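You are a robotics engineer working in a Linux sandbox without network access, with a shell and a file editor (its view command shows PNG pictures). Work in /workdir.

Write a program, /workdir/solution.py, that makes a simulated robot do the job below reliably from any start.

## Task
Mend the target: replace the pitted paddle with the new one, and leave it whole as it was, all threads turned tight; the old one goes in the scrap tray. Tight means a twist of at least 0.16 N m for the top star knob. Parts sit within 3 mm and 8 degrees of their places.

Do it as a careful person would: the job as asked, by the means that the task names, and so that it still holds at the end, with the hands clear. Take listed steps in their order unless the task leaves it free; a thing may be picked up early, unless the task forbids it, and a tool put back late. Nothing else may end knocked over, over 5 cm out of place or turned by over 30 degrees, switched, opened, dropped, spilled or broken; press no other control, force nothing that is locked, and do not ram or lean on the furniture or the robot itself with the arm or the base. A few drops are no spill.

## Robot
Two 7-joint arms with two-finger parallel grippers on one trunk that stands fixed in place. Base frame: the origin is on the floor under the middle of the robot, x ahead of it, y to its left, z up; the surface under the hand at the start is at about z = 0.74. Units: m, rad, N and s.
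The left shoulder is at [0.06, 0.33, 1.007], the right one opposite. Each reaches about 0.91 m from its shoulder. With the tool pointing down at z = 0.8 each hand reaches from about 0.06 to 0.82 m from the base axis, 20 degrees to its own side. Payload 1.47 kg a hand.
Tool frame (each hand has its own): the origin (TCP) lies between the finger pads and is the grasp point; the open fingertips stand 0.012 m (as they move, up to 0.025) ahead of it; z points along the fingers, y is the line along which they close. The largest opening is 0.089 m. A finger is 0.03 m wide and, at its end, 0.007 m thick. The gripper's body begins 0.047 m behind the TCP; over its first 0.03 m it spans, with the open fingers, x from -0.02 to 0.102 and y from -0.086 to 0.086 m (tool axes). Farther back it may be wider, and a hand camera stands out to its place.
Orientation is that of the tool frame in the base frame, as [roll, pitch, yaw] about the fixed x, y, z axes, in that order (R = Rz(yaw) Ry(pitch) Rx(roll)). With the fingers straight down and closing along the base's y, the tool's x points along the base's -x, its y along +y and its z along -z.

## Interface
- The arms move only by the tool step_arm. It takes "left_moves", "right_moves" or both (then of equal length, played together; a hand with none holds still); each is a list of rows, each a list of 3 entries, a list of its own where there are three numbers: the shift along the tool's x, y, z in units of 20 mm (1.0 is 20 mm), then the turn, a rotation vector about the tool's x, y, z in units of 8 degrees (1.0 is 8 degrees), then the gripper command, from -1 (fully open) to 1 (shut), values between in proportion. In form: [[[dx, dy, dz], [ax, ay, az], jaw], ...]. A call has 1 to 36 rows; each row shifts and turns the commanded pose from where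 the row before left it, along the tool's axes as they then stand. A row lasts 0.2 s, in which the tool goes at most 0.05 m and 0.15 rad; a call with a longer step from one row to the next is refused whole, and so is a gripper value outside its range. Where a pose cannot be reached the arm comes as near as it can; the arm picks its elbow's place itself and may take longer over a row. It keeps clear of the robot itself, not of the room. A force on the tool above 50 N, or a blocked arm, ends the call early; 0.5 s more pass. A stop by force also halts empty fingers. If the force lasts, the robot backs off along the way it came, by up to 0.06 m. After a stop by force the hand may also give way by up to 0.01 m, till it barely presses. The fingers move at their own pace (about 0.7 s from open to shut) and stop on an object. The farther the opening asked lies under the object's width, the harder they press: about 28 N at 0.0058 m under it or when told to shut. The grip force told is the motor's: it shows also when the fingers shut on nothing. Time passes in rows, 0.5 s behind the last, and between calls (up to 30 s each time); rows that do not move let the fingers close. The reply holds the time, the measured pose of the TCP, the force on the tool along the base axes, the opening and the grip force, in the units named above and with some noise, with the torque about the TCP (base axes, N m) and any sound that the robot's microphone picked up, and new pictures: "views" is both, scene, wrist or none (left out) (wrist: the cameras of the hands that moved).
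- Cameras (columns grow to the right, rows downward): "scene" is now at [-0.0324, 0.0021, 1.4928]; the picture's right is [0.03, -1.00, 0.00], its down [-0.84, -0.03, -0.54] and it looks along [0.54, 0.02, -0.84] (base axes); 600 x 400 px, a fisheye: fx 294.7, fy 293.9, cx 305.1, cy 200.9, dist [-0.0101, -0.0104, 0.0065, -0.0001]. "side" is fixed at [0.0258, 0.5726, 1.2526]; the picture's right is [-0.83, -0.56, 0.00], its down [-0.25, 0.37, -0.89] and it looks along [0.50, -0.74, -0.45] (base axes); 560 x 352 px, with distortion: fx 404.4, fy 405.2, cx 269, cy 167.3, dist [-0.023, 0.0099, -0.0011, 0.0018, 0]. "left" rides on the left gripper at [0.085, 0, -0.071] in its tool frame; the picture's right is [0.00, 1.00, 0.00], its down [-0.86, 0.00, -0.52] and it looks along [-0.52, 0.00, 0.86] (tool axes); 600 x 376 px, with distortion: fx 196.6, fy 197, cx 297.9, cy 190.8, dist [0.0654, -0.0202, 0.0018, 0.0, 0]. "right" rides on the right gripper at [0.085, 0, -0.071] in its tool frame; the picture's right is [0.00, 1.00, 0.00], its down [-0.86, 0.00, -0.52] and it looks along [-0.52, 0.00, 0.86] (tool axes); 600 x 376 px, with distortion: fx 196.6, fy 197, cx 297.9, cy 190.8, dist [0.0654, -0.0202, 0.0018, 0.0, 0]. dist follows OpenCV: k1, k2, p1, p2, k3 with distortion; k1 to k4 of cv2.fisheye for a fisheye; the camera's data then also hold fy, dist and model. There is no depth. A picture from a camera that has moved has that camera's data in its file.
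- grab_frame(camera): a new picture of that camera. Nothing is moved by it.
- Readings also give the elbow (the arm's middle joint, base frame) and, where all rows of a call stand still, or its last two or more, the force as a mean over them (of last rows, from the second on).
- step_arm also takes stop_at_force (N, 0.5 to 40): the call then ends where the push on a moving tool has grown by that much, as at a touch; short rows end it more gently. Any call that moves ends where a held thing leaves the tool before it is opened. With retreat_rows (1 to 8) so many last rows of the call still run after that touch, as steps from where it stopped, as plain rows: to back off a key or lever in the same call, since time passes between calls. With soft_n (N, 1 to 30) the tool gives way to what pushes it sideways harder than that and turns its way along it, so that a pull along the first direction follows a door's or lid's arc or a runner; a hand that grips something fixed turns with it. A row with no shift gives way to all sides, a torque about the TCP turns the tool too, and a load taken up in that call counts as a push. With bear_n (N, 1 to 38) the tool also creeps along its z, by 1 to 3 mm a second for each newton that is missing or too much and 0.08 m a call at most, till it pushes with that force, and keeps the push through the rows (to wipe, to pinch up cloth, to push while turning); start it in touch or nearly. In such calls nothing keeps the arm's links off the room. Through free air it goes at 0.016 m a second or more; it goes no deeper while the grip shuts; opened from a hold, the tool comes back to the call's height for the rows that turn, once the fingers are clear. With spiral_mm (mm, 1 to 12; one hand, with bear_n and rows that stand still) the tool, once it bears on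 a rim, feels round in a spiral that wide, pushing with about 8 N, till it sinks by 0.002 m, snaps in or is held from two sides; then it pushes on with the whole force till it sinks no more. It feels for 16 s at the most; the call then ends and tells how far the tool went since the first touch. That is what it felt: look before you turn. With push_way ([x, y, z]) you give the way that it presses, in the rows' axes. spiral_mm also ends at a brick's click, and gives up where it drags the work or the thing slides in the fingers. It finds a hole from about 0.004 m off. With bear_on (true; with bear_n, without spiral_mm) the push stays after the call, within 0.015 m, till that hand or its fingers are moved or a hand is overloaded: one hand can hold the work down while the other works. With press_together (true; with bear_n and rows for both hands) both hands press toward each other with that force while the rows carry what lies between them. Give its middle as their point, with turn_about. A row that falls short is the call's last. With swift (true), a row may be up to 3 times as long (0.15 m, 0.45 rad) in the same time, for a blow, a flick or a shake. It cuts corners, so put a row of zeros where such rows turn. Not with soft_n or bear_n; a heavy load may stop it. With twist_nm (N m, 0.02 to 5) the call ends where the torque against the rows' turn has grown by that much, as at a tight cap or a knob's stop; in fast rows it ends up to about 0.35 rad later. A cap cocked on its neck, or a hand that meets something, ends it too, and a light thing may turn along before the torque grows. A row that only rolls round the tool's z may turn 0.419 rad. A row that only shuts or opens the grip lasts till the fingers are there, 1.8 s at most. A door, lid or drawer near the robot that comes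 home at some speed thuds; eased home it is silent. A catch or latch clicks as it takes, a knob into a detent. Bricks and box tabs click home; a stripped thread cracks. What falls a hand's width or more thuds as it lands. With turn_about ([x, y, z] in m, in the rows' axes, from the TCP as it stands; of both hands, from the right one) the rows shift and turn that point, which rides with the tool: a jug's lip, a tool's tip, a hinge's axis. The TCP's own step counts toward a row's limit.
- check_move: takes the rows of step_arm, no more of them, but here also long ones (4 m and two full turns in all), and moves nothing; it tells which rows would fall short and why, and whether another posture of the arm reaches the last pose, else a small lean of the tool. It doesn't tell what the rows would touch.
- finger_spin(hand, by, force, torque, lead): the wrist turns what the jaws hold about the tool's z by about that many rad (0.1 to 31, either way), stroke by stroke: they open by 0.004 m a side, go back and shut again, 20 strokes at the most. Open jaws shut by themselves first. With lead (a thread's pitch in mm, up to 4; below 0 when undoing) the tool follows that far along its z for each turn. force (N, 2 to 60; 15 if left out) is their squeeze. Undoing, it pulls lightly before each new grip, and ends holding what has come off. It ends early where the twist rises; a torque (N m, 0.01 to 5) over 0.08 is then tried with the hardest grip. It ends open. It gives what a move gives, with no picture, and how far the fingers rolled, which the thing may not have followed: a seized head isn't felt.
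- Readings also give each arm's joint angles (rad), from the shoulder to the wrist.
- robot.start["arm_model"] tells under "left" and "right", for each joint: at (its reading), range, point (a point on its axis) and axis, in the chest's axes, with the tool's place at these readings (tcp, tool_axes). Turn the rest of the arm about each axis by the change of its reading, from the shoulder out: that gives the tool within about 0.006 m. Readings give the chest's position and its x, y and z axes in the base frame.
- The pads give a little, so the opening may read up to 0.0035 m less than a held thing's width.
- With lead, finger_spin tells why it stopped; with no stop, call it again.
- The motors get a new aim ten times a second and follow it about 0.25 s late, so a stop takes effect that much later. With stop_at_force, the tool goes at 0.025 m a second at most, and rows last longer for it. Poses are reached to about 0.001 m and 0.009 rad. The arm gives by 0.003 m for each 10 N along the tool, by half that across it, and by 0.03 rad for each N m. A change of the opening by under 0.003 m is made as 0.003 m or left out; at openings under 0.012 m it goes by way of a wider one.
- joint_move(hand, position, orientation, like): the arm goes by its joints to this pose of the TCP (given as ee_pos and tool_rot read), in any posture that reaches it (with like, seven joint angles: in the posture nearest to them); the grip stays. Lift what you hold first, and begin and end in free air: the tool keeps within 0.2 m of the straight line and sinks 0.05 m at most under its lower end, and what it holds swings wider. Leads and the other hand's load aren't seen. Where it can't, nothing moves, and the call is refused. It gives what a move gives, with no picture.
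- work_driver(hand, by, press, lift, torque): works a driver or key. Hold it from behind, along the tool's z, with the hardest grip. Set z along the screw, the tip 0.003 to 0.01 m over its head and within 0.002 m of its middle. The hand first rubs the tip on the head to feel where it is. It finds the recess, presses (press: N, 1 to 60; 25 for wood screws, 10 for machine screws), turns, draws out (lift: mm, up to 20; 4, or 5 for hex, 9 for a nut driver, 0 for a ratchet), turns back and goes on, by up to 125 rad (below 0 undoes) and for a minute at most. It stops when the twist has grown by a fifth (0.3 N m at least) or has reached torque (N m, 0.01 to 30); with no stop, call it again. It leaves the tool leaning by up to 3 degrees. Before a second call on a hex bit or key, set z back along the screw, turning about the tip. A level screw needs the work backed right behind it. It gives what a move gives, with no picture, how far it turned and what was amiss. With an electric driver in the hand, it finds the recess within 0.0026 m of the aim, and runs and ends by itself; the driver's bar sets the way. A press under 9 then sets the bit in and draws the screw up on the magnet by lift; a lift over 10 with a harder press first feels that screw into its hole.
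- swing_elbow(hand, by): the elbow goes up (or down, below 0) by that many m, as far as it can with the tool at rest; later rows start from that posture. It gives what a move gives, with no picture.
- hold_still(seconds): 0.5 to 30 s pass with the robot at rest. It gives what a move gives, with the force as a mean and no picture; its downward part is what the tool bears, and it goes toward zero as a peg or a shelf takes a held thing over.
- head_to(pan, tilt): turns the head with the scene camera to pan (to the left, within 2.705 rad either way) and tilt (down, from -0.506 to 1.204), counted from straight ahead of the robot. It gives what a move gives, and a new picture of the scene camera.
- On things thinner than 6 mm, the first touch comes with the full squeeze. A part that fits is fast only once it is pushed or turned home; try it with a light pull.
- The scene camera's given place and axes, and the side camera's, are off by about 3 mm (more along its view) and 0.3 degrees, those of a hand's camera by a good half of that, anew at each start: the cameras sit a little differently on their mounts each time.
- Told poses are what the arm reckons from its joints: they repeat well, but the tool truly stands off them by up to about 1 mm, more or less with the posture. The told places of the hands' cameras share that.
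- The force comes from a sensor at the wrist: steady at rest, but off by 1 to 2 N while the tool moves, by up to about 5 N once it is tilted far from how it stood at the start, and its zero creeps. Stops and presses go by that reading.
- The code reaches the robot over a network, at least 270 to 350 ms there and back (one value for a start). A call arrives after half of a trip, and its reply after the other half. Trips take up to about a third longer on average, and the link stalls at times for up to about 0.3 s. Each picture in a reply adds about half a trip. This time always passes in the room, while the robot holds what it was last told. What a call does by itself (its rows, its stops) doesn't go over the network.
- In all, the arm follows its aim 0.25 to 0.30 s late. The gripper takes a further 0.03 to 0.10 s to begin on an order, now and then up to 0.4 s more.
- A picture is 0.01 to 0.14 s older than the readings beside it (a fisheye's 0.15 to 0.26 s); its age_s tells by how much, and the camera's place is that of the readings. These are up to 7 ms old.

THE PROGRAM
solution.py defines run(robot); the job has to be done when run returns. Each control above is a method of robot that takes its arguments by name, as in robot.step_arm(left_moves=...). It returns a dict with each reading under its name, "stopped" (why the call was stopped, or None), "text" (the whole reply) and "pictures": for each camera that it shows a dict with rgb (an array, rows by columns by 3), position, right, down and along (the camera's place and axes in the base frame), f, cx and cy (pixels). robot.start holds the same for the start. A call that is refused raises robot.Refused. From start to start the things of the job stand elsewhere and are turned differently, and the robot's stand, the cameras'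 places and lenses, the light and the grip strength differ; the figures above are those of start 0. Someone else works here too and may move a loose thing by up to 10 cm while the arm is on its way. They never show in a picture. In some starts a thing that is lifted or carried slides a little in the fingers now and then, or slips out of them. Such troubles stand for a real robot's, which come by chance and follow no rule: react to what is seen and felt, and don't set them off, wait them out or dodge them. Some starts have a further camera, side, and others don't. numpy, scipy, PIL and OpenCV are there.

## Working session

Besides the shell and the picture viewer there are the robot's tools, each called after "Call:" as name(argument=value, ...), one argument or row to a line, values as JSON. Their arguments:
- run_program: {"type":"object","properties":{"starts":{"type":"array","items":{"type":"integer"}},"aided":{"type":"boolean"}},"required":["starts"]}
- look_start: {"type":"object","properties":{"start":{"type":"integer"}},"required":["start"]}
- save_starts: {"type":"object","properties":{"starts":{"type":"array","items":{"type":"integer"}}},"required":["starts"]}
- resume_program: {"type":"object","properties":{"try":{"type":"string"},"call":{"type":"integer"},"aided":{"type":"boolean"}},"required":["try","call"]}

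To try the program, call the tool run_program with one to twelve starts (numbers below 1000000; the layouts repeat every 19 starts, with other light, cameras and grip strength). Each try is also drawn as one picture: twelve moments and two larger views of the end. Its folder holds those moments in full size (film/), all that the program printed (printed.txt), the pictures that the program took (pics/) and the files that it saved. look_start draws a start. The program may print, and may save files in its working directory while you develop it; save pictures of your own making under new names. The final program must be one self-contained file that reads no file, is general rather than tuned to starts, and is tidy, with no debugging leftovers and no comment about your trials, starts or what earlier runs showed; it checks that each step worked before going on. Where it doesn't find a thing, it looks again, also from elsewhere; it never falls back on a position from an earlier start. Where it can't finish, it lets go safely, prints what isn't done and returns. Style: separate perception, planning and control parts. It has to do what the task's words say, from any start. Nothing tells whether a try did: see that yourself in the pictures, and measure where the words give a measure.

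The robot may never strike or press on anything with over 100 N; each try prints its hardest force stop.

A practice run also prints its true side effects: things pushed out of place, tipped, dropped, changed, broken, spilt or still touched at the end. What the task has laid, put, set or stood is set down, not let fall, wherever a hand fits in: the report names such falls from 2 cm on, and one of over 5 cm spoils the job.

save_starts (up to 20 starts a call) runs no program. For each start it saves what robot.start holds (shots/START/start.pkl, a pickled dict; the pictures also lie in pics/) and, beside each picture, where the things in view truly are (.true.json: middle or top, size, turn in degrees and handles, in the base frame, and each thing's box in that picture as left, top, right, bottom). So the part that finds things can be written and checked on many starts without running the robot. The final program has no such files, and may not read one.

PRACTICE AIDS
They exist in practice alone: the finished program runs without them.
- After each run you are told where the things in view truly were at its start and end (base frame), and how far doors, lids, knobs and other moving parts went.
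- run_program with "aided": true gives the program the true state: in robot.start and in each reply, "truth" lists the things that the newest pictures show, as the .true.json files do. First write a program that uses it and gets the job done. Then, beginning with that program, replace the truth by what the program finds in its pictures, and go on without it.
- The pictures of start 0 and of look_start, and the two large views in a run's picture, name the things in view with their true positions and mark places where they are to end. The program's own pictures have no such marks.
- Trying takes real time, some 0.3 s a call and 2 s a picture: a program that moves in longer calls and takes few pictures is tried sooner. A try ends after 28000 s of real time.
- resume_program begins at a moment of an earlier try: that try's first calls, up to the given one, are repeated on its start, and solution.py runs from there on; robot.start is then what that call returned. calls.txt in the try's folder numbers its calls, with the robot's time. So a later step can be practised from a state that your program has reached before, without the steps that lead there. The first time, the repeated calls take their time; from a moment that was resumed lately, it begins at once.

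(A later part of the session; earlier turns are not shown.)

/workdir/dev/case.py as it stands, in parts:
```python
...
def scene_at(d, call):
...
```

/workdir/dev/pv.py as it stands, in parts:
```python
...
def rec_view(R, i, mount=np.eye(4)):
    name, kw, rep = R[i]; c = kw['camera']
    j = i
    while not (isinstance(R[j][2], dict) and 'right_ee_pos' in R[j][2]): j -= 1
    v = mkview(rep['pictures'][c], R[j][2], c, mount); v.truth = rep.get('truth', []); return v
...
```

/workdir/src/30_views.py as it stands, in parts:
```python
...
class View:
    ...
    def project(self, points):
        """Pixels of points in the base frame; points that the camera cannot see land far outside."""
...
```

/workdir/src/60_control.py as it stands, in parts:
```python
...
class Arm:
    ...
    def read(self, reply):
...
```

```bash
cd /workdir; awk '$1>=340 && $1<=860' runs/041_start2/trace.txt | grep -vE "  off \[" | awk '!/refine knob/ || ($5>0.62)' | grep -vE "refine (stand|yellow|pitted|block)|view_from" | cut -c1-210 | head -120
```

```text
 340.8 #130 _so2.slide_on.seek_hole r 5 {'bear_n': 4, 'spiral_mm': 4} [ 0.4625 -0.0746  0.9345] F [0.7, 0.7, 1.0] Tz -0.02 w 0.0328 the right tool went since the first touch: [0.007, 0.0004, -0.0128] / STOP 5 (
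 341.8 #131 _so2.slide_on.feel r 1 {'stop_at_force': 3} [ 0.4623 -0.0745  0.9353] F [0.2, 0.4, -0.4] Tz -0.01 w 0.0328 
 343.1 #132 start_knob._so2.grip r 1  [ 0.4623 -0.0744  0.9357] F [-0.1, 0.5, 0.0] Tz -0.02 w 0.0504 heard: thud
 343.1 LEFT ON TIP 2
 343.1 PRINT Trying to screw the knob on tight: test: left on the tip
 344.1 #133 abandon.let_go.grip r 1  [ 0.4623 -0.0744  0.9356] F [-0.1, 0.4, 0.0] Tz -0.02 w 0.0504 
 345.2 #134 recover.grip r 1  [ 0.4623 -0.0744  0.9356] F [0.0, 0.4, 0.1] Tz -0.02 w 0.0504 
 348.0 #135 rise.<genexpr>.feel r 10 {'stop_at_force': 6} [ 0.4625 -0.0744  0.9856] F [-0.1, 0.5, 0.0] Tz -0.04 w 0.0504 
 471.5 PRINT Trying to screw the knob on tight: the knob is not to be found
 538.4    refine knob 2 0.71 at [ 0.325 -0.409  0.754] err [-160.4 -342.6  -19.5] yaw -47.1/-112 tilt 109.5/141
 538.4    refine knob 2 0.72 at [ 0.325 -0.402  0.752] err [-159.8 -335.9  -21.5] yaw -73.3/-112 tilt 108.8/141
 538.4    refine knob 2 0.72 at [ 0.327 -0.402  0.748] err [-158.  -336.2  -25.6] yaw -68.2/-112 tilt 110.5/141
 538.4    grasp knob  back 0.184 cost 3.9 open 0.052 [-0.0157  0.0151 -0.0013] yaw -358 room 0.0036
 557.7 #208 close_on.go_above.travel r 36  [ 0.2998 -0.3467  0.9851] F [0.2, 0.4, 0.1] Tz 0.01 w 0.0504 
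 560.6 #209 close_on.go_above.travel r 10  [ 0.3213 -0.4028  0.9849] F [0.3, 0.5, -0.2] Tz 0.0 w 0.0504 
 560.6    refine knob 1 0.77 at [ 0.329 -0.403  0.748] err [-156.5 -337.4  -25.9] yaw -86.8/-112 tilt 106.9/141
 560.6    grasp knob  back 0.181 cost 3.0 open 0.052 [-0.0023  0.022  -0.    ] yaw -359 room 0.0036
 563.4 #211 close_on.hover.move r 6  [ 0.3076 -0.4044  0.8272] F [0.5, 0.6, 0.3] Tz -0.02 w 0.0504 
 563.4    grasp knob clutter -0.0110 back 0.182 cost 4.5 open 0.043 [-0.0018  0.0233 -0.0016] yaw -359 room 0.0024
 566.5 #213 close_on.hover.grip r 1  [ 0.3076 -0.4044  0.8272] F [0.2, 0.7, 0.3] Tz -0.03 w 0.0424 
 567.5 #214 close_on.hover.move r 1  [ 0.3135 -0.4038  0.8082] F [0.4, 0.4, 0.4] Tz -0.01 w 0.0424 
 569.8 #215 close_on.reach_for.feel r 8 {'stop_at_force': 4} [ 0.3206 -0.403   0.7822] F [0.1, 0.8, 0.1] Tz -0.02 w 0.0424 STOP 7 (right hand): force the row's lin
 569.8 PRINT Trying to screw the knob on tight: the fingers did not get hold of the knob
 570.9 #216 recover.grip r 1  [ 0.3201 -0.4032  0.7822] F [0.1, 0.8, -0.1] Tz -0.03 w 0.0424 
 578.9 #217 rise.<genexpr>.feel r 36 {'stop_at_force': 6} [ 0.3204 -0.4037  0.9611] F [0.3, 0.8, 0.3] Tz -0.03 w 0.0424 
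 580.8 #218 rise.<genexpr>.feel r 5 {'stop_at_force': 6} [ 0.32   -0.4038  0.9853] F [0.2, 0.8, 0.1] Tz -0.03 w 0.0424 
 634.6    refine knob 2 0.65 at [ 0.317 -0.401  0.748] err [-167.9 -334.5  -26.4] yaw 37.5/-112 tilt 62.1/141
 634.6    refine knob 2 0.70 at [ 0.327 -0.405  0.755] err [-158.  -339.4  -18.5] yaw -45.2/-112 tilt 110.1/141
 634.6    refine knob 2 0.66 at [ 0.33  -0.397  0.755] err [-154.6 -330.8  -18.7] yaw -122.1/-112 tilt 108.9/141
 634.6    refine knob 2 0.71 at [ 0.327 -0.406  0.755] err [-157.5 -340.1  -19.5] yaw -45.8/-112 tilt 110.1/141
 634.6    grasp knob  back 0.182 cost 3.9 open 0.052 [-0.0152  0.0052  0.0009] yaw -361 room 0.0036
 654.5 #240 close_on.go_above.travel r 36  [ 0.2977 -0.3433  0.9856] F [0.1, 0.6, 0.2] Tz 0.01 w 0.0515 
 657.5 #241 close_on.go_above.travel r 11  [ 0.3213 -0.4067  0.9853] F [0.4, 0.6, 0.3] Tz 0.02 w 0.0515 
 657.5    refine knob 1 0.80 at [ 0.33  -0.406  0.754] err [-155.4 -339.9  -19.7] yaw -78.9/-112 tilt 107.2/141
 657.5    grasp knob  back 0.182 cost 3.0 open 0.052 [-0.0083  0.0139  0.0017] yaw -359 room 0.0036
 660.3 #243 close_on.hover.move r 6  [ 0.3081 -0.407   0.8277] F [0.2, 1.3, -0.1] Tz -0.04 w 0.0515 
 660.3    grasp knob clutter -0.0099 back 0.182 cost 4.6 open 0.043 [-0.0089  0.0145  0.0016] yaw -357 room 0.0024
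 663.3 #245 close_on.hover.grip r 1  [ 0.3083 -0.4069  0.8278] F [0.2, 1.0, 0.1] Tz -0.03 w 0.0424 
 664.3 #246 close_on.hover.move r 1  [ 0.3137 -0.4062  0.8084] F [0.6, 0.6, 0.5] Tz -0.02 w 0.0424 
 666.6 #247 close_on.reach_for.feel r 8 {'stop_at_force': 4} [ 0.3201 -0.4063  0.7821] F [-0.1, 1.0, 0.3] Tz -0.03 w 0.0424 STOP 7 (right hand): force the row's lin
 666.6 PRINT Trying to screw the knob on tight: the fingers did not get hold of the knob
 667.7 #248 recover.grip r 1  [ 0.3202 -0.4064  0.7823] F [0.0, 0.9, 0.2] Tz -0.03 w 0.0424 
 675.7 #249 rise.<genexpr>.feel r 36 {'stop_at_force': 6} [ 0.3198 -0.4062  0.9607] F [0.1, 0.7, 0.4] Tz -0.02 w 0.0424 
 677.6 #250 rise.<genexpr>.feel r 5 {'stop_at_force': 6} [ 0.3199 -0.4064  0.9853] F [0.3, 1.0, 0.5] Tz -0.03 w 0.0424 
 731.5    refine knob 2 0.64 at [ 0.332 -0.4    0.752] err [-153.1 -333.6  -21.8] yaw -48.0/-112 tilt 172.6/141
 731.5    refine knob 2 0.64 at [ 0.32  -0.401  0.746] err [-165.3 -335.3  -28.2] yaw 41.8/-112 tilt 64.6/141
 731.5    refine knob 2 0.76 at [ 0.331 -0.414  0.753] err [-154.1 -348.   -20.7] yaw -42.6/-112 tilt 109.1/141
 731.5    refine knob 2 0.68 at [ 0.332 -0.396  0.755] err [-153.2 -330.1  -18.9] yaw -123.6/-112 tilt 109.7/141
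 731.5    refine knob 2 0.64 at [ 0.334 -0.416  0.748] err [-150.7 -350.1  -26. ] yaw -72.9/-112 tilt 106.0/141
 731.5    refine knob 2 0.77 at [ 0.332 -0.416  0.751] err [-152.7 -350.2  -23.4] yaw -41.6/-112 tilt 109.0/141
 731.5    refine knob 2 0.78 at [ 0.332 -0.416  0.751] err [-152.7 -350.4  -23.3] yaw -43.5/-112 tilt 109.0/141
 731.5    grasp knob  back 0.183 cost 3.9 open 0.052 [-0.0184  0.0069 -0.    ] yaw -354 room 0.0036
 750.8 #272 close_on.go_above.travel r 36  [ 0.3035 -0.3582  0.9857] F [0.0, 0.4, 0.4] Tz 0.01 w 0.0515 
 753.6 #273 close_on.go_above.travel r 10  [ 0.3262 -0.4175  0.9849] F [0.2, 0.4, 0.2] Tz 0.01 w 0.0515 
 753.6    refine knob 1 0.80 at [ 0.333 -0.414  0.751] err [-152.4 -347.8  -23.2] yaw -74.4/-112 tilt 107.4/141
 753.6    grasp knob  back 0.183 cost 3.9 open 0.052 [-0.0095  0.017   0.0006] yaw -354 room 0.0036
 756.4 #275 close_on.hover.move r 6  [ 0.3108 -0.4156  0.8271] F [0.1, 0.9, 0.5] Tz -0.03 w 0.0515 
 756.4    grasp knob clutter -0.0126 back 0.181 cost 3.2 open 0.052 [ 0.0032  0.0203 -0.0008] yaw -355 room 0.0036
 758.8 #277 close_on.hover.move r 1  [ 0.317  -0.4153  0.8076] F [0.2, 0.8, 0.4] Tz -0.02 w 0.0515 
 761.1 #278 close_on.reach_for.feel r 8 {'stop_at_force': 4} [ 0.3235 -0.4145  0.7803] F [0.0, 1.1, 0.4] Tz -0.04 w 0.0515 STOP 7 (right hand): force the row's lin
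 761.1 PRINT Trying to screw the knob on tight: the fingers did not get hold of the knob
 762.2 #279 recover.grip r 1  [ 0.3237 -0.4145  0.7805] F [0.3, 1.0, 0.2] Tz -0.02 w 0.0515 
 770.2 #280 rise.<genexpr>.feel r 36 {'stop_at_force': 6} [ 0.3234 -0.4143  0.9607] F [0.3, 0.9, 0.2] Tz -0.02 w 0.0515 
 772.1 #281 rise.<genexpr>.feel r 5 {'stop_at_force': 6} [ 0.3236 -0.4144  0.9858] F [0.1, 0.8, 0.3] Tz -0.01 w 0.0515 
 824.4    refine knob 2 0.80 at [ 0.335 -0.416  0.751] err [-150.  -349.8  -23.4] yaw -37.7/-112 tilt 109.6/141
 824.4    refine knob 2 0.75 at [ 0.337 -0.417  0.747] err [-148.4 -351.2  -26.7] yaw -39.1/-112 tilt 109.3/141
 824.4    refine knob 2 0.75 at [ 0.337 -0.418  0.747] err [-148.3 -351.7  -26.7] yaw -38.4/-112 tilt 109.0/141
 824.4    grasp knob  back 0.164 cost 5.3 open 0.052 MAKESHIFT lean 0 [-0.0142  0.0047 -0.0046] yaw -83 room 0.0036
 842.4 #303 close_on.go_above.travel r 12  [ 0.3354 -0.4162  0.9855] F [-0.2, 0.3, 0.4] Tz 0.01 w 0.0515 
 842.4 PRINT Trying to screw the knob on tight: the knob is not where it was
```

View /workdir/runs/041_start2/film.png

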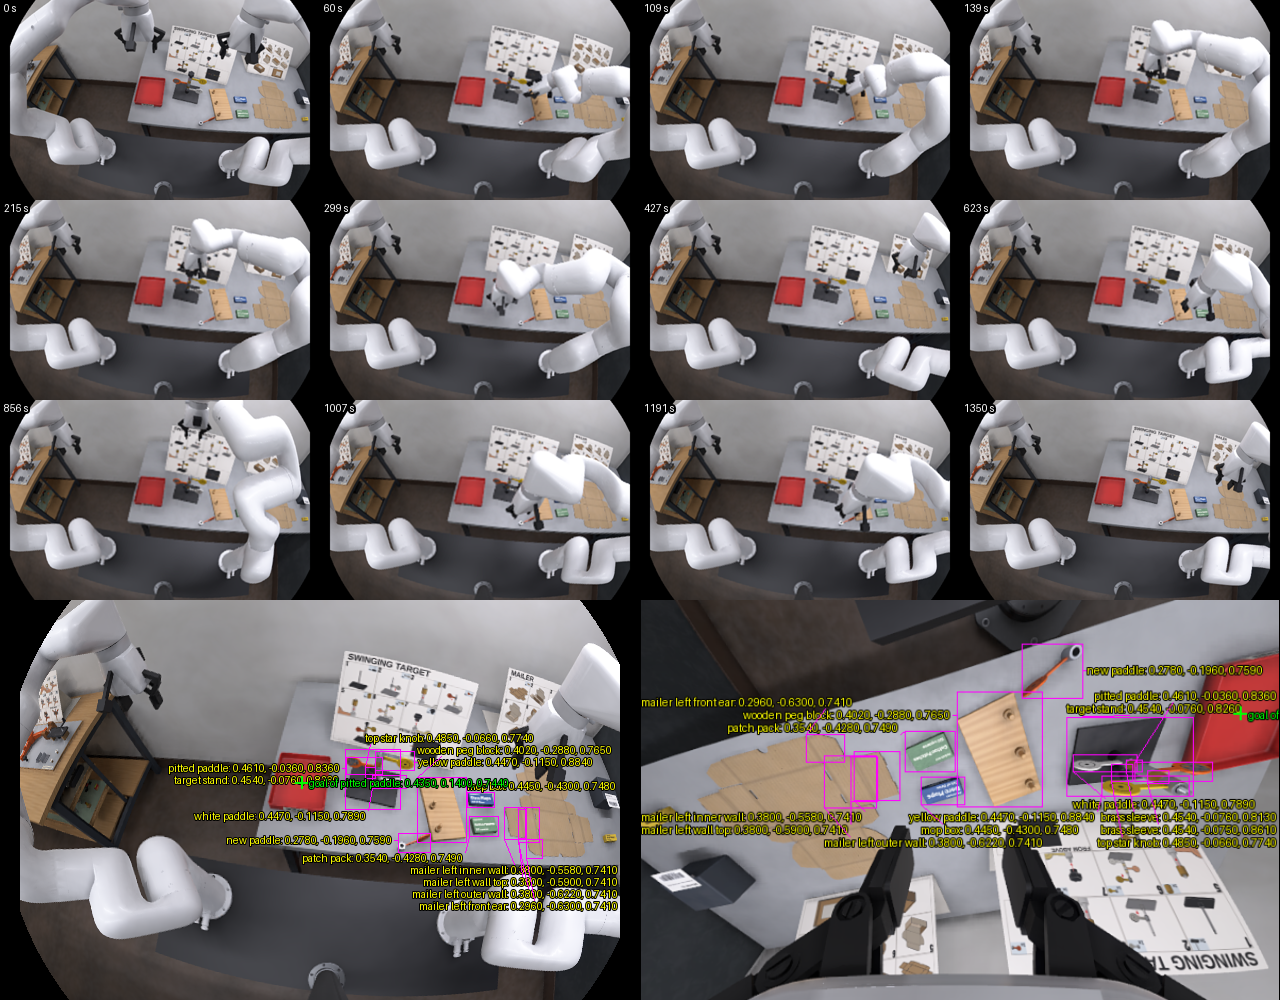

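```bash
cd /workdir; ls runs/041_start2/pics | head -40; cat src/40_search.py; cat dev/case.py
```

```text
000_left.json
000_left.png
000_right.json
000_right.png
000_scene.json
000_scene.png
000_side.json
000_side.png
004_right.json
004_right.png
007_right.json
007_right.png
010_right.json
010_right.png
012_right.json
012_right.png
015_right.json
015_right.png
017_right.json
017_right.png
020_right.json
020_right.png
035_right.json
035_right.png
037_right.json
037_right.png
040_right.json
040_right.png
054_right.json
054_right.png
056_right.json
056_right.png
059_right.json
059_right.png
061_right.json
061_right.png
116_right.json
116_right.png
119_right.json
119_right.png


# ============================================================================
# Perception: the search for things on the table
# ============================================================================

WORK_AREA = (0.12, 0.86), (-0.72, 0.40)


class Plan:
    """A grid over a part of the table, onto which the views are projected."""

    def __init__(self, views, known, area=WORK_AREA, cell=0.003):
        self.views, self.cell = views, cell
        self.clear = [view.clear_of(known) for view in views]
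        self.corner = np.array([area[0][0], area[1][0]])
        self.grid = np.dstack(np.meshgrid(*(np.arange(*span, cell) for span in area), indexing="ij"))

    def at(self, height):
        return np.dstack([self.grid, np.full(self.grid.shape[:2], height)])

    def layers(self, tint, heights):
        """For each height, how well all the views that see a cell agree that it is of that tint."""
        images = [np.dstack([view.likeness(tint), clear]) for view, clear in zip(self.views, self.clear)]
        result = {}
        for height in heights:
            points = self.at(height)
            total, count = 0.0, 0.0
            for view, image in zip(self.views, images):
                likeness, clear = np.moveaxis(sample(image, view.project(points)), 2, 0)
                total, count = total + clear * np.log(0.08 + 0.92 * likeness), count + clear
            needed = min(len(self.views), 2) - 0.5
            result[height] = np.where(count > needed, np.exp(total / np.maximum(count, 0.5)), 0.08).astype(np.float32)
        return result

    def depth(self, region):
        """For each cell, how far it lies within a region; outside it this is negative."""
        if not region.any():
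            return np.full(region.shape, -1.0)
        return (ndimage.distance_transform_edt(region) - ndimage.distance_transform_edt(~region)) * self.cell

    def footprint(self, bodies):
        """The cells that lie under the bodies."""
        covered = np.zeros(self.grid.shape[:2], np.uint8)
        for body in bodies:
            cells = np.column_stack(self.cells(carry(body.pose, body.shape.corners))[::-1])
            cv2.fillConvexPoly(covered, cv2.convexHull(cells.astype(np.int32)), 1)
        return covered > 0

    def cells(self, points):
        cells = np.round((np.asarray(points)[..., :2] - self.corner) / self.cell).astype(int)
        return tuple(np.moveaxis(np.clip(cells, 0, np.array(self.grid.shape[:2]) - 1), -1, 0))

    def search(self, marks, rests, period, count, odds=1.0):
        """The likeliest poses, best first, of a thing that lies in one of its rests; marks are its coloured parts."""
        probes = [[probe for mark in marks for probe in self.probes(mark, rest)] for rest in rests]
        border = int(max(np.abs(point[:2]).max() for each in probes for _, point, _ in each) * 1.5 / self.cell) + 1
        layers = {}
        for tint in {tint for tint, _, _ in probes[0]}:
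            heights = {point[2] for each in probes for other, point, _ in each if other == tint}
            layers[tint] = {h: np.pad(layer, border, "edge") for h, layer in self.layers(tint, heights).items()}
        rows, columns = self.grid.shape[:2]
        found = []
        for rest, each in zip(rests, probes):
            for yaw in np.arange(0, period, 10):
                score, spin = np.zeros((rows, columns), np.float32), turn(Z, yaw)[:2, :2]
                for tint, point, weight in each:
                    i, j = np.round(spin @ point[:2] / self.cell).astype(int) + border
                    score += weight * layers[tint][point[2]][i:i + rows, j:j + columns]
                score *= odds
                for _ in range(2):
                    i, j = np.unravel_index(score.argmax(), score.shape)
                    found.append((score[i, j] / len(marks), level(*self.grid[i, j], 0, yaw) @ rest))
                    score[max(i - border, 0):i + border, max(j - border, 0):j + border] = 0
        poses = []
        for score, pose in sorted(found, key=lambda entry: -entry[0]):
            gaps = np.array([gap(pose, other) for other in poses]).reshape(-1, 2)
            crowded = np.sum(gaps[:, 0] < border * self.cell) >= count - 2
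            if score > 0.1 and len(poses) < count and not crowded and not np.all(gaps < (0.02, 25), 1).any():
                poses.append(pose)
        return poses

    @staticmethod
    def probes(mark, rest):
        """Tint, place and weight of points within a mark, which count for it, and beside it, which count against."""
        spacing = mark.shape.radius / 8
        within = np.vstack([p.middle + 0.9 * (p.skin(spacing) - p.middle) for p in mark.shape.prisms])
        within = carry(rest @ mark.pose, within)
        ring = (0.004 + 0.9 * spacing) * np.array([turn(Z, a)[:3, 0] for a in range(0, 360, 45)])
        beside = (within[:, None] + ring).reshape(-1, 3)
        apart, _ = KDTree(within[:, :2]).query(beside[:, :2])
        beside = beside[apart > 0.85 * np.linalg.norm(ring[0])]
        probes = []
        for points, weight in ((within, 1.0), (beside, -0.7)):
            points = points[np.random.default_rng(0).permutation(len(points))[:max(50, int(1200 * mark.shape.radius))]]
            points[:, 2] = np.round(points[:, 2] / 0.005) * 0.005
            probes += [(mark.shape.tints[0], point, weight / len(points)) for point in points]
        return probes


class Clutter(Plan):
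    """The low things without a model that stand round a place: where no view shows the table behind."""

    HEIGHT, shape = 0.02, None

    def __init__(self, views, known, middle):
        super().__init__(views, known, [(value - 0.1, value + 0.1) for value in middle[:2]], 0.001)
        images = [np.dstack([view.likeness("table") * clear, clear]) for view, clear in zip(views, self.clear)]
        covered = True
        for share in (0.1, 0.75):
            points = self.at(TABLE + share * self.HEIGHT)
            seen = np.max([sample(image, view.project(points)) for view, image in zip(views, images)], 0)
            covered &= (seen[..., 0] < 0.3) & (seen[..., 1] > 0.5)
        covered = ndimage.binary_opening(covered, iterations=3)
        self.room = -self.depth(ndimage.binary_fill_holes(ndimage.binary_closing(covered, np.ones((9, 9)))))

    def distance(self, points):
        return np.maximum(self.room[self.cells(points)], points[:, 2] - TABLE - self.HEIGHT)


class Backdrop:
    """The large things without a model that stand behind the work; they are taken to rise steeply from their feet."""

    SLOPE, LEAST, shape = 1.4, 0.04, None

    def __init__(self, plan, covered):
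        self.plan = plan
        self.heights = TABLE + self.SLOPE * (plan.depth(plan.depth(covered) > self.LEAST) + self.LEAST)

    def height(self, points):
        return self.heights[self.plan.cells(points)]

    def distance(self, points):
        return (points[:, 2] - self.height(points)) / np.hypot(1, self.SLOPE)
exec(open('/workdir/dev/pv.py').read())
def scene_at(d, call):
    d='/workdir/runs/'+d; R=load_rec(d); C=load_cases(d)
    def first_view(args):
        for a in args:
            if isinstance(a,list) and a and a[0][0]=='view': return a[-1][1]
            if isinstance(a,tuple) and a[0]=='view': return a[1]
    G=[i for i,r in enumerate(R) if r[0]=='grab_frame']
    def build(state):
        things,stack,mount=state; sc=Scene(); sc.things={n:Body(KINDS[n].shape,p) for n,p in things.items()}; sc.stack=list(stack); sc.mount=mount; return sc
    s0=build(next(c for c in C if first_view(c[1])>G[6] and 'tray' in c[2][0])[2])
    s0.map_table([rec_view(R,i,s0.mount) for i in G[:4]])
    sc=build(next(c for c in C if first_view(c[1])>=call)[2])
    sc.plan,sc.bare,sc.backdrop,sc.tabletop=s0.plan,s0.bare,s0.backdrop,s0.tabletop
    return sc,R
```

```bash
cd /workdir; cat src/30_views.py src/35_fit.py; grep -E "view_from" runs/041_start2/trace.txt | awk '$1>345 && $1<480' | cut -c1-100
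```

```text
# ============================================================================
# Perception: pictures and their colours
# ============================================================================

# Hue, its tolerance, and the least saturation of each coloured material.
HUES = {"red": (0.5, 5, 0.40), "orange": (16, 5, 0.42), "wood": (31.5, 4, 0.25),
        "brass": (46, 11, 0.30), "yellow": (49.5, 7, 0.45)}


def ramp(values, zero, one):
    return np.clip((values - zero) / (one - zero), 0.0, 1.0)


def sample(image, pixels):
    """Bilinear samples of an image at an array of pixels."""
    flat = np.asarray(pixels, np.float32).reshape(-1, 2)
    count = len(flat)
    flat = np.vstack([flat, np.zeros((-count % 1024 or 1024, 2), np.float32)]).reshape(-1, 1024, 2)
    values = cv2.remap(image, flat, None, cv2.INTER_LINEAR)
    return values.reshape(-1, *image.shape[2:])[:count].reshape(*pixels.shape[:-1], *image.shape[2:])


def without_cast(rgb):
    """The picture balanced so that its commonest light colour is grey."""
    colours = rgb[::4, ::4].reshape(-1, 3)
    logs = np.log(colours[(colours.mean(1) > 50) & (colours.max(1) < 250)] + 4.0)
    chroma, cast = logs - logs.mean(1, keepdims=True), np.zeros(3)
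    for width in (0.15, 0.1, 0.06, 0.04):
        weights = np.exp(-0.5 * np.sum((chroma - cast) ** 2, 1) / width ** 2) + 1e-12
        cast = weights @ chroma / weights.sum()
    return (rgb / np.exp(cast)).astype(np.float32)


def first_hit(bodies, eye, points):
    """Range and tint of what the eye meets first on its way through each point."""
    ranges, tints = np.full(len(points), np.inf), np.full(len(points), "", dtype="U8")
    for body in bodies:
        back = inv(body.pose)
        origin = carry(back, eye)
        rays = unit(carry(back, points) - origin)
        near = np.linalg.norm(np.cross(rays, body.shape.middle - origin), axis=1) < body.shape.radius
        if near.any():
            reach, tint = body.shape.cast(origin, rays[near])
            closer = reach < ranges[near]
            index = np.flatnonzero(near)[closer]
            ranges[index], tints[index] = reach[closer], tint[closer]
    return ranges, tints


def camera_pose(picture):
    pose = shift(*picture["position"])
    axes = np.column_stack([picture[key] for key in ("right", "down", "along")])
    pose[:3, :3] = Rotation.from_matrix(axes).as_matrix()
    return pose


class View:
    """One picture from a hand's camera; mount is how the camera truly sits against its told place."""

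    def __init__(self, picture, mount, hand):
        self.rgb = without_cast(np.asarray(picture["rgb"], np.float32))
        self.told = camera_pose(picture)
        self.pose = self.told @ mount
        self.focal = np.array([picture["f"], picture.get("fy", picture["f"])])
        self.centre = np.array([picture["cx"], picture["cy"]])
        self.dist = np.r_[np.asarray(picture.get("dist", []), float), np.zeros(5)]
        self.hands, self.likenesses = [hand], {}
        self.rgb *= 128 / self.table_brightness()
        self.smooth = cv2.GaussianBlur(np.dstack([self.rgb, 400 * (self.rgb.mean(2) / 255) ** 2]), (0, 0), 0.6)

    @property
    def eye(self):
        return self.pose[:3, 3]

    def stretch(self, r):
        """How much the lens scales a ray that runs r off its axis for each unit along it."""
        k = self.dist
        return 1 + r * r * (k[0] + r * r * (k[1] + r * r * k[4]))

    def project(self, points):
        """Pixels of points in the base frame; points that the camera cannot see land far outside."""
        local = carry(inv(self.pose), points)
        depth = np.maximum(local[..., 2], 1e-6)
        x, y = local[..., 0] / depth, local[..., 1] / depth
        r = np.clip(np.hypot(x, y), 1e-9, 100)
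        scale, (p, q) = self.stretch(r), self.dist[2:4]
        u = x * scale + 2 * p * x * y + q * (r * r + 2 * x * x)
        v = y * scale + 2 * q * x * y + p * (r * r + 2 * y * y)
        return np.where((r < 1.75)[..., None], np.stack([u, v], -1) * self.focal + self.centre, -1000.0)

    def inside(self, pixels, margin=2):
        rows, columns = self.rgb.shape[:2]
        return np.all((pixels > margin) & (pixels < np.array([columns, rows]) - 1 - margin), -1)

    def table_brightness(self):
        pixels = self.project(np.mgrid[0.25:0.65:0.01, -0.5:0.3:0.01, TABLE:TABLE:1j].reshape(3, -1).T)
        colours = sample(self.rgb, pixels[self.inside(pixels)])
        grey = colours.mean(1)[np.ptp(colours, axis=1) < 0.15 * colours.mean(1)]
        if len(grey) < 30:
            grey = self.rgb.mean(2)
        return np.median(grey[grey > 0.6 * np.percentile(grey, 80)])

    def likeness(self, tint):
        """For each pixel, from 0 to 1, how much it looks like that material."""
        if tint not in self.likenesses:
            self.likenesses[tint] = self.classify(tint)
        return self.likenesses[tint]

    def classify(self, tint):
        rgb = self.smooth[..., :3]
        red, green, blue = np.moveaxis(rgb, 2, 0)
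        value = rgb.max(2) / 128
        saturation = np.ptp(rgb, axis=2) / (rgb.max(2) + 8)
        if tint == "black":
            return ramp(value, 0.68, 0.55) * ramp(saturation, 0.3, 0.2)
        if tint == "table":
            steepness = ndimage.gaussian_gradient_magnitude(value, 1.0)
            return (ramp(value, 0.55, 0.65) * ramp(value, 1.55, 1.4) * ramp(saturation, 0.17, 0.11)
                    * ramp(steepness, 0.03, 0.018))
        hue, tolerance, least = HUES[tint]
        off = np.abs(np.degrees(np.arctan2(3 ** 0.5 * (green - blue), 2 * red - green - blue)) - hue)
        return ramp(off, 1.6 * tolerance, tolerance) * ramp(saturation, 0.6 * least, least)

    def clear_of(self, bodies):
        """1 where the picture shows neither the hand nor one of the bodies, else 0."""
        rows, columns = self.rgb.shape[:2]
        flat = (np.mgrid[1:rows:3, 1:columns:3][::-1].transpose(1, 2, 0) - self.centre) / self.focal
        radii = np.linspace(1e-6, 1.75, 100)
        seen = np.linalg.norm(flat, axis=2, keepdims=True) + 1e-9
        rays = np.dstack([flat / seen * np.interp(seen, radii * self.stretch(radii), radii), np.ones_like(seen)])
        ranges, _ = first_hit(self.hands + list(bodies), self.eye, carry(self.pose, rays.reshape(-1, 3)))
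        clear = np.isinf(ranges).reshape(seen.shape[:2]).astype(np.float32)
        return cv2.erode(cv2.resize(clear, (columns, rows), interpolation=cv2.INTER_NEAREST), np.ones((7, 7)))


# ============================================================================
# Perception: shapes fitted to the edges in the pictures
# ============================================================================

# For each tint, the mix of red, green, blue and linear brightness in which it stands out from what is around it.
CONTRAST = {"orange": (1, -1, 0, 0), "red": (1, -1, 0, 0), "yellow": (0.3, 0.7, -1, 0), "brass": (0.7, 0.3, -1, 0),
            "wood": (1, 0, -1, 0), "black": (0, 0, 0, -1), "bore": (0, 0, 0, -1),
            "steel": (0.33, 0.34, 0.33, 0), "white": (0.33, 0.34, 0.33, 0)}
AGAINST = {(tint, "red"): (0, 1, -1, 0) for tint in ("orange", "yellow", "brass")}
EITHER_WAY = ("steel", "white")
NUDGES = np.array([1e-4] * 3 + [0.02] * 3)


class Edges:
    """The visible outline of one body in one view, and where the picture shows it."""

    def __init__(self, view, body, others, span):
        eye, pixel = view.eye, 1.0 / view.focal[0]
        local, outward, tint = body.shape.outline(carry(inv(body.pose), eye), 2.0 * pixel)
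        points, outward = carry(body.pose, local), outward @ body.pose[:3, :3].T
        distance = np.linalg.norm(points - eye, axis=1)
        step = outward * (distance * pixel)[:, None]
        keep = view.inside(view.project(points), span + 2)
        tint, points, distance, step = (a[keep] for a in (tint, points, distance, step))
        bodies = [body] + others + view.hands
        _, inner = first_hit(bodies, eye, points - 0.3 * step)
        behind, outer = first_hit(bodies, eye, points + 1.2 * step)
        front, _ = first_hit(bodies, eye, points)
        keep = (inner == tint) & (outer != tint) & (behind > distance - 0.004) & (front > distance - 0.004)
        keep &= (tint != "black") | (outer != "hand")
        self.points, self.tint, step = points[keep], tint[keep], step[keep]
        self.mix = np.array([AGAINST.get(pair, CONTRAST[pair[0]]) for pair in zip(self.tint, outer[keep])])
        pixels = view.project(self.points)
        along = view.project(self.points + np.cross(step, unit(self.points - eye))) - pixels
        self.normal = unit(along[:, ::-1] * (1, -1))
        self.normal *= np.sign(np.sum(self.normal * (view.project(self.points + step) - pixels), 1))[:, None]
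        self.view, self.pixels, self.span = view, pixels, span
        self.offset, self.strength = self.search() if len(pixels) else (np.zeros(0), np.zeros(0))

    def search(self):
        """The nearest clear edge along each normal, and how strong it is."""
        at = np.arange(-np.ceil(self.span) - 1.0, np.ceil(self.span) + 1.01, 0.5)
        line = self.pixels[:, None] + at[:, None] * self.normal[:, None]
        side = (self.normal[:, ::-1] * (1, -1))[:, None]
        colours = sum(sample(self.view.smooth, line + k * side) for k in (-0.8, 0.0, 0.8)) / 3
        profile = np.einsum("nkc,nc->nk", colours, self.mix)
        slope, at = profile[:, :-2] - profile[:, 2:], at[2:-2]
        slope = np.where(np.isin(self.tint, EITHER_WAY)[:, None], np.abs(slope), slope)
        left, middle, right = slope[:, :-2], slope[:, 1:-1], slope[:, 2:]
        peaks = np.where((middle >= left) & (middle > right), middle, 0.0)
        best = np.argmax(peaks * np.exp(-0.5 * (at / (0.7 * self.span)) ** 2), 1)
        rows = np.arange(len(best))
        a, b, c = left[rows, best], middle[rows, best], right[rows, best]
        fine = np.clip(0.25 * (a - c) / np.minimum(a - 2 * b + c, -1e-6), -0.25, 0.25)
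        return at[best] + fine, np.maximum(peaks[rows, best], 0.0)

    @property
    def trust(self):
        return np.where(np.isin(self.tint, EITHER_WAY), 0.25, 1.0)

    @property
    def weight(self):
        clear = self.strength ** 2 / (self.strength ** 2 + 6.0 ** 2)
        return self.trust * clear / (1 + (self.offset / max(0.35 * self.span, 0.5)) ** 2)

    def slopes(self, frame):
        """How the outline's pixels move along their normals as the body moves along and about a frame's axes."""
        moved = [carry(frame @ twist(nudge) @ inv(frame), self.points) for nudge in np.diag(NUDGES)]
        return np.sum((self.view.project(np.array(moved)) - self.pixels) * self.normal, 2).T / NUDGES


class Guess(Body):
    """A body whose pose is uncertain by so many millimetres and degrees, along and about the given axes."""

    def __init__(self, shape, pose, spread, axes=np.eye(4)):
        super().__init__(shape, pose)
        self.first, self.frame = pose, axes.copy()
        self.frame[:3, 3] = pose[:3, 3]
        self.spread = np.array(spread, float) * [1e-3, 1e-3, 1e-3, 1, 1, 1]
        self.moved = np.zeros(6)

    def move(self, step):
        self.moved += step
        self.pose = self.frame @ twist(self.moved) @ inv(self.frame) @ self.first


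def fit(views, guesses, others=(), spans=(6, 4, 3, 2, 1.5, 1.5), mount=None):
    """Moves the guesses till their outlines lie on the views' edges.

    With mount, a guess of the camera's place on its hand, the views' cameras are moved along with it."""
    unknowns = list(guesses) + ([mount] if mount else [])
    stiffness = np.concatenate([guess.spread for guess in unknowns]) ** -2.0
    for span in spans:
        matrix, pull = np.diag(stiffness), -stiffness * np.concatenate([guess.moved for guess in unknowns])
        for view in views:
            for index, guess in enumerate(guesses):
                edges = Edges(view, guess, [g for g in guesses if g is not guess] + list(others), span)
                slopes = np.zeros((len(edges.offset), len(stiffness)))
                frame = shift(*guess.place - guess.frame[:3, 3]) @ guess.frame
                slopes[:, 6 * index:6 * index + 6] = edges.slopes(frame)
                if mount:
                    slopes[:, -6:] = -edges.slopes(view.pose)
                matrix += slopes.T @ (slopes * edges.weight[:, None])
                pull += slopes.T @ (edges.offset * edges.weight)
        for guess, step in zip(unknowns, np.linalg.solve(matrix, pull).reshape(-1, 6)):
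            guess.move(step)
        for view in views if mount else ():
            view.pose = view.told @ mount.pose


def agreement(views, body, others=()):
    """The share of a body's visible outline that lies on clear edges in the views, and how long that outline is."""
    edges = [Edges(view, body, list(others), 2.5) for view in views]
    matched = sum(e.trust @ (ramp(e.strength, 1.5, 4.0) * ramp(np.abs(e.offset), 1.8, 0.9)) for e in edges)
    length = sum(e.trust.sum() for e in edges)
    return matched / max(length, 8.0), length


def colour_match(views, body, mark, others):
    """How much of a body's coloured mark, where it is in sight, has its colour in the views."""
    tint, shades = mark.tints[0], []
    points = carry(body.pose, np.vstack([p.middle + 0.7 * (p.skin(mark.radius / 6) - p.middle) for p in mark.prisms]))
    for view in views:
        pixels = view.project(points)
        own, seen = first_hit([body], view.eye, points)
        front, _ = first_hit(list(others) + view.hands, view.eye, points)
        shades += sample(view.likeness(tint), pixels[view.inside(pixels) & (seen == tint) & (own < front)]).tolist()
    return np.mean(shades) if shades else 0.0
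 349.3 #136 look_near.view_from.travel r 2  [ 0.4762 -0.1422  0.9855] F [-0.2, 0.5, 0.3] Tz -0.01 w 
 351.4 #138 look_near.view_from.travel r 4  [ 0.4459 -0.0062  0.9848] F [0.0, 0.2, 0.5] Tz -0.01 w 0
 360.3 #140 survey.view_from.travel r 9  [ 0.3202 -0.3606  1.0999] F [0.2, 0.0, -0.2] Tz -0.01 w 0.0
 364.2 #142 survey.view_from.travel r 9  [ 0.3304 -0.001   1.1005] F [-0.1, 0.0, 0.1] Tz 0.0 w 0.050
 370.7 #144 survey.view_from.travel r 22  [ 0.5397 -0.0605  1.1001] F [0.0, 0.3, 0.1] Tz -0.01 w 0.0
 373.9 #146 survey.view_from.travel r 9  [ 0.5508 -0.42    1.0997] F [-0.1, 0.2, 0.0] Tz 0.0 w 0.050
 382.0 #148 look_near.view_from.travel r 25  [ 0.2582 -0.236   0.9843] F [-0.3, -0.2, 0.0] Tz 0.0 w 
 384.7 #150 look_near.view_from.travel r 3  [ 0.2208 -0.111   0.9848] F [-0.1, -0.1, 0.1] Tz -0.01 w
 392.6 #152 look_near.view_from.travel r 3  [ 0.256  -0.2251  0.9849] F [0.1, 0.1, 0.2] Tz -0.01 w 0
 394.6 #154 look_near.view_from.travel r 3  [ 0.2198 -0.0991  0.9849] F [0.1, -0.1, 0.1] Tz -0.01 w 
 402.6 #156 look_near.view_from.travel r 9  [0.4957 0.1653 0.9847] F [-0.2, -0.1, -0.5] Tz 0.0 w 0.0
 404.6 #158 look_near.view_from.travel r 3  [0.3974 0.2375 0.9857] F [0.3, 0.1, 0.1] Tz 0.01 w 0.050
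 415.6 #160 look_near.view_from.travel r 18  [ 0.3944 -0.0532  0.9853] F [0.0, 0.0, 0.4] Tz 0.0 w 0.
 417.9 #162 look_near.view_from.travel r 4  [ 0.5287 -0.0949  0.9845] F [-0.2, 0.0, -0.1] Tz 0.0 w 0
 427.0 #164 survey.view_from.travel r 12  [ 0.3806 -0.3608  1.0998] F [0.0, 0.3, 0.4] Tz 0.02 w 0.05
 431.0 #166 survey.view_from.travel r 9  [ 0.3903 -0.0009  1.1008] F [-0.1, 0.0, 0.0] Tz 0.0 w 0.050
 436.7 #168 survey.view_from.travel r 22  [ 0.6003 -0.0604  1.1002] F [0.0, 0.3, 0.3] Tz 0.0 w 0.050
 439.9 #170 survey.view_from.travel r 9  [ 0.6105 -0.4195  1.0992] F [0.2, 0.4, 0.2] Tz -0.01 w 0.05
 445.7 #172 look_near.view_from.travel r 9  [ 0.2662 -0.2527  0.9845] F [0.0, -0.1, 0.1] Tz 0.01 w 0
 447.6 #174 look_near.view_from.travel r 3  [ 0.279  -0.3724  0.9844] F [0.1, 0.1, 0.0] Tz 0.0 w 0.0
 456.8 #176 look_near.view_from.travel r 3  [ 0.2618 -0.2433  0.9846] F [-0.1, 0.4, 0.1] Tz 0.01 w 0
 458.7 #178 look_near.view_from.travel r 3  [ 0.282  -0.3571  0.9846] F [0.1, 0.1, 0.0] Tz 0.0 w 0.0
 468.9 #180 look_near.view_from.travel r 6  [ 0.2201 -0.1313  0.9853] F [-0.3, -0.1, 0.3] Tz 0.0 w 0
 471.5 #182 look_near.view_from.travel r 2  [ 0.3034 -0.1331  0.9853] F [-0.1, -0.1, 0.2] Tz 0.0 w 0
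```

```bash
cd /workdir; cat dev/pv.py; cat > /tmp/a.py <<'EOF'
exec(open('/workdir/dev/case.py').read())
sc,R=scene_at('041_start2',137)
ims=[]
for c in (137,139,161,163):
    v=rec_view(R,c,sc.mount)
    p=v.project(np.array([[0.485,-0.066,0.774]]))[0].astype(int)
    im=np.clip(v.rgb*1.6,0,255).astype(np.uint8)
    im=cv2.copyMakeBorder(im,80,80,80,80,cv2.BORDER_CONSTANT)[p[1]:p[1]+160,p[0]:p[0]+160]
    ims.append(cv2.resize(im,None,fx=2.5,fy=2.5,interpolation=cv2.INTER_CUBIC))
cv2.imwrite('/tmp/knob_base.png',np.hstack(ims)[...,::-1])
EOF
python3 /tmp/a.py
```

```text
import pickle, glob, json, sys, os, time
from PIL import Image
for f in sorted(glob.glob('/workdir/src/*.py')):
    exec(compile(open(f).read(), f, 'exec'), globals())
np.set_printoptions(precision=3, suppress=True, linewidth=200)
def tool_of(st, h):
    T = np.eye(4); T[:3, :3] = Rotation.from_euler('xyz', st[h + '_tool_rot']).as_matrix(); T[:3, 3] = st[h + '_ee_pos']; return T
def mkview(pic, st, c, mount=np.eye(4)):
    v = View(pic, mount, Body(hand_shape(st[c + '_grip_width']), tool_of(st, c)))
    v.cam = c; return v
def old_log(d):
    out = []
    for e in pickle.load(open(d + '/log.pkl', 'rb')):
        v = mkview(e['pictures'][e['cam']], e['state'], e['cam']); v.tag = e['tag']; v.truth = e.get('truth', []); out.append(v)
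    return out
def start_views(n):
    s = pickle.load(open(f'/workdir/shots/{n}/start.pkl', 'rb'))
    return {c: mkview(p, s, c) for c, p in s['pictures'].items()}
def draw(view, bodies, crop=None, sc=4, pad=12, others=(), size=None):
    E = [Edges(view, b, [o for o in bodies if o is not b] + list(others), 2) for b in bodies]
    px = np.vstack([e.pixels for e in E])
    if crop is None:
        c = view.project(np.vstack([carry(b.pose, b.shape.corners) for b in bodies])); c = c[c[:, 0] > -999]
        crop = np.r_[np.clip(c.min(0) - pad, 0, [590, 366]), np.maximum(c.max(0) + pad, 10)].astype(int) if len(c) else (0, 0, 600, 376)
    x0, y0, x1, y1 = crop
    if size: sc = size / max(min(x1, 600) - x0, min(y1, 400) - y0)
    im = cv2.resize(np.clip(view.rgb[y0:y1, x0:x1], 0, 255).astype(np.uint8), None, fx=sc, fy=sc, interpolation=cv2.INTER_CUBIC)
    for q in px:
        c = ((q - (x0, y0) + 0.5) * sc - 0.5)
        cv2.circle(im, (int(round(c[0])), int(round(c[1]))), 1 if sc > 2.5 else 0, (0, 255, 0), -1)
    return im
def label(im, text):
    im = np.ascontiguousarray(im); cv2.putText(im, text, (2, 12), cv2.FONT_HERSHEY_SIMPLEX, 0.42, (255, 255, 0), 1); return im
def sheet(ims, cols, name='/workdir/pics/m.png'):
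    w = max(i.shape[1] for i in ims); h = max(i.shape[0] for i in ims)
    W = np.zeros((h * ((len(ims) + cols - 1) // cols), w * min(cols, len(ims)), 3), np.uint8)
    for k, i in enumerate(ims): W[(k // cols) * h:(k // cols) * h + i.shape[0], (k % cols) * w:(k % cols) * w + i.shape[1]] = i
    Image.fromarray(W).save(name); print(W.shape)
def truth_bodies(T):
    out = {}
    for t in T:
        if 'centre' not in t or 'yaw' not in t: continue
        n, c, yaw = t['name'], np.array(t['centre']), t['yaw']
        if n == 'target stand': out['stand'] = Body(STAND, level(c[0], c[1], TABLE, yaw))
        elif n == 'wooden peg block': out['block'] = Body(BLOCK, level(c[0], c[1], TABLE, yaw))
        elif n == 'scrap tray': out['tray'] = Body(TRAY, level(c[0], c[1], TABLE, yaw))
        elif n == 'top star knob': out['knob'] = Body(KNOB, level(*c, yaw))
        elif n == 'brass sleeve': out['lower' if abs(c[2] - 0.813) < 0.003 else 'sleeve'] = Body(SLEEVE, level(*c, yaw))
        elif n.endswith('paddle'):
            k = n.split()[0]; flat = t['tilt'] > 45
            if c[2] > 0.78: pitch = t['tilt']
            else: pitch = (-7 if t['tilt'] > 5.5 else 4) if not flat else (5.7 if c[2] < 0.75 else -7)
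            out[k] = Body({'white': WHITE_PADDLE, 'yellow': YELLOW_PADDLE}.get(k, ORANGE_PADDLE), level(*c, yaw) @ turn(Y, pitch) @ shift(-0.0405) @ turn(X, 90 if flat else 0))
    return out
def err(a, b, period=360):
    return np.r_[(a[:3, 3] - b[:3, 3]) * 1000, (heading(a) - heading(b) + period / 2) % period - period / 2].round(1)
def load_rec(d):
    out = []; f = open(d + '/rec.pkl', 'rb')
    while True:
        try: out.append(pickle.load(f))
        except EOFError: return out
def rec_view(R, i, mount=np.eye(4)):
    name, kw, rep = R[i]; c = kw['camera']
    j = i
    while not (isinstance(R[j][2], dict) and 'right_ee_pos' in R[j][2]): j -= 1
    v = mkview(rep['pictures'][c], R[j][2], c, mount); v.truth = rep.get('truth', []); return v
def ortho(view, c, half, z, res=0.0003):
    xs = np.arange(c[0] + half, c[0] - half, -res); ys = np.arange(c[1] + half, c[1] - half, -res)
    G = np.dstack([*np.meshgrid(xs, ys, indexing='ij'), np.full((len(xs), len(ys)), z)])
    im = np.clip(sample(view.rgb, view.project(G)), 0, 255).astype(np.uint8)
    return np.ascontiguousarray(im), lambda p: (int((c[1] + half - p[1]) / res), int((c[0] + half - p[0]) / res))
import re
def mount_of(d):
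    m = re.search(r'calibrate True \[([^\]]*)\]', open(d + '/trace.txt').read())
    return twist(np.array(m.group(1).split(), float) / [1e3, 1e3, 1e3, 1, 1, 1]) if m else None
def load_cases(d):
    out = []; f = open(d + '/cases.pkl', 'rb')
    while True:
        try: out.append(pickle.load(f))
        except EOFError: return out
def open_case(R, case, cache={}):
    meth, args, (things, stack, mount), r = case
    sc = Scene(); sc.things = {n: Body(KINDS[n].shape, p) for n, p in things.items()}; sc.stack = list(stack); sc.mount = mount
    def dec(x):
        if isinstance(x, tuple) and x[0] == 'view':
            v = rec_view(R, x[1]); v.pose = x[2]; v.n = x[1]; return v
        return [dec(y) for y in x] if isinstance(x, list) else x
    return sc, [dec(a) for a in args], r
def raw(view, crop, size):
    x0, y0, x1, y1 = crop; sc = size / max(x1 - x0, y1 - y0)
    return cv2.resize(np.clip(view.rgb[y0:y1, x0:x1], 0, 255).astype(np.uint8), None, fx=sc, fy=sc, interpolation=cv2.INTER_CUBIC)
def crop_of(v, b, pad=12):
    c = v.project(carry(b.pose, b.shape.corners)); c = c[c[:, 0] > -999]
    return np.r_[np.clip(c.min(0) - pad, 0, [590, 366]), np.clip(c.max(0) + pad, 10, [600, 376])].astype(int)
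```

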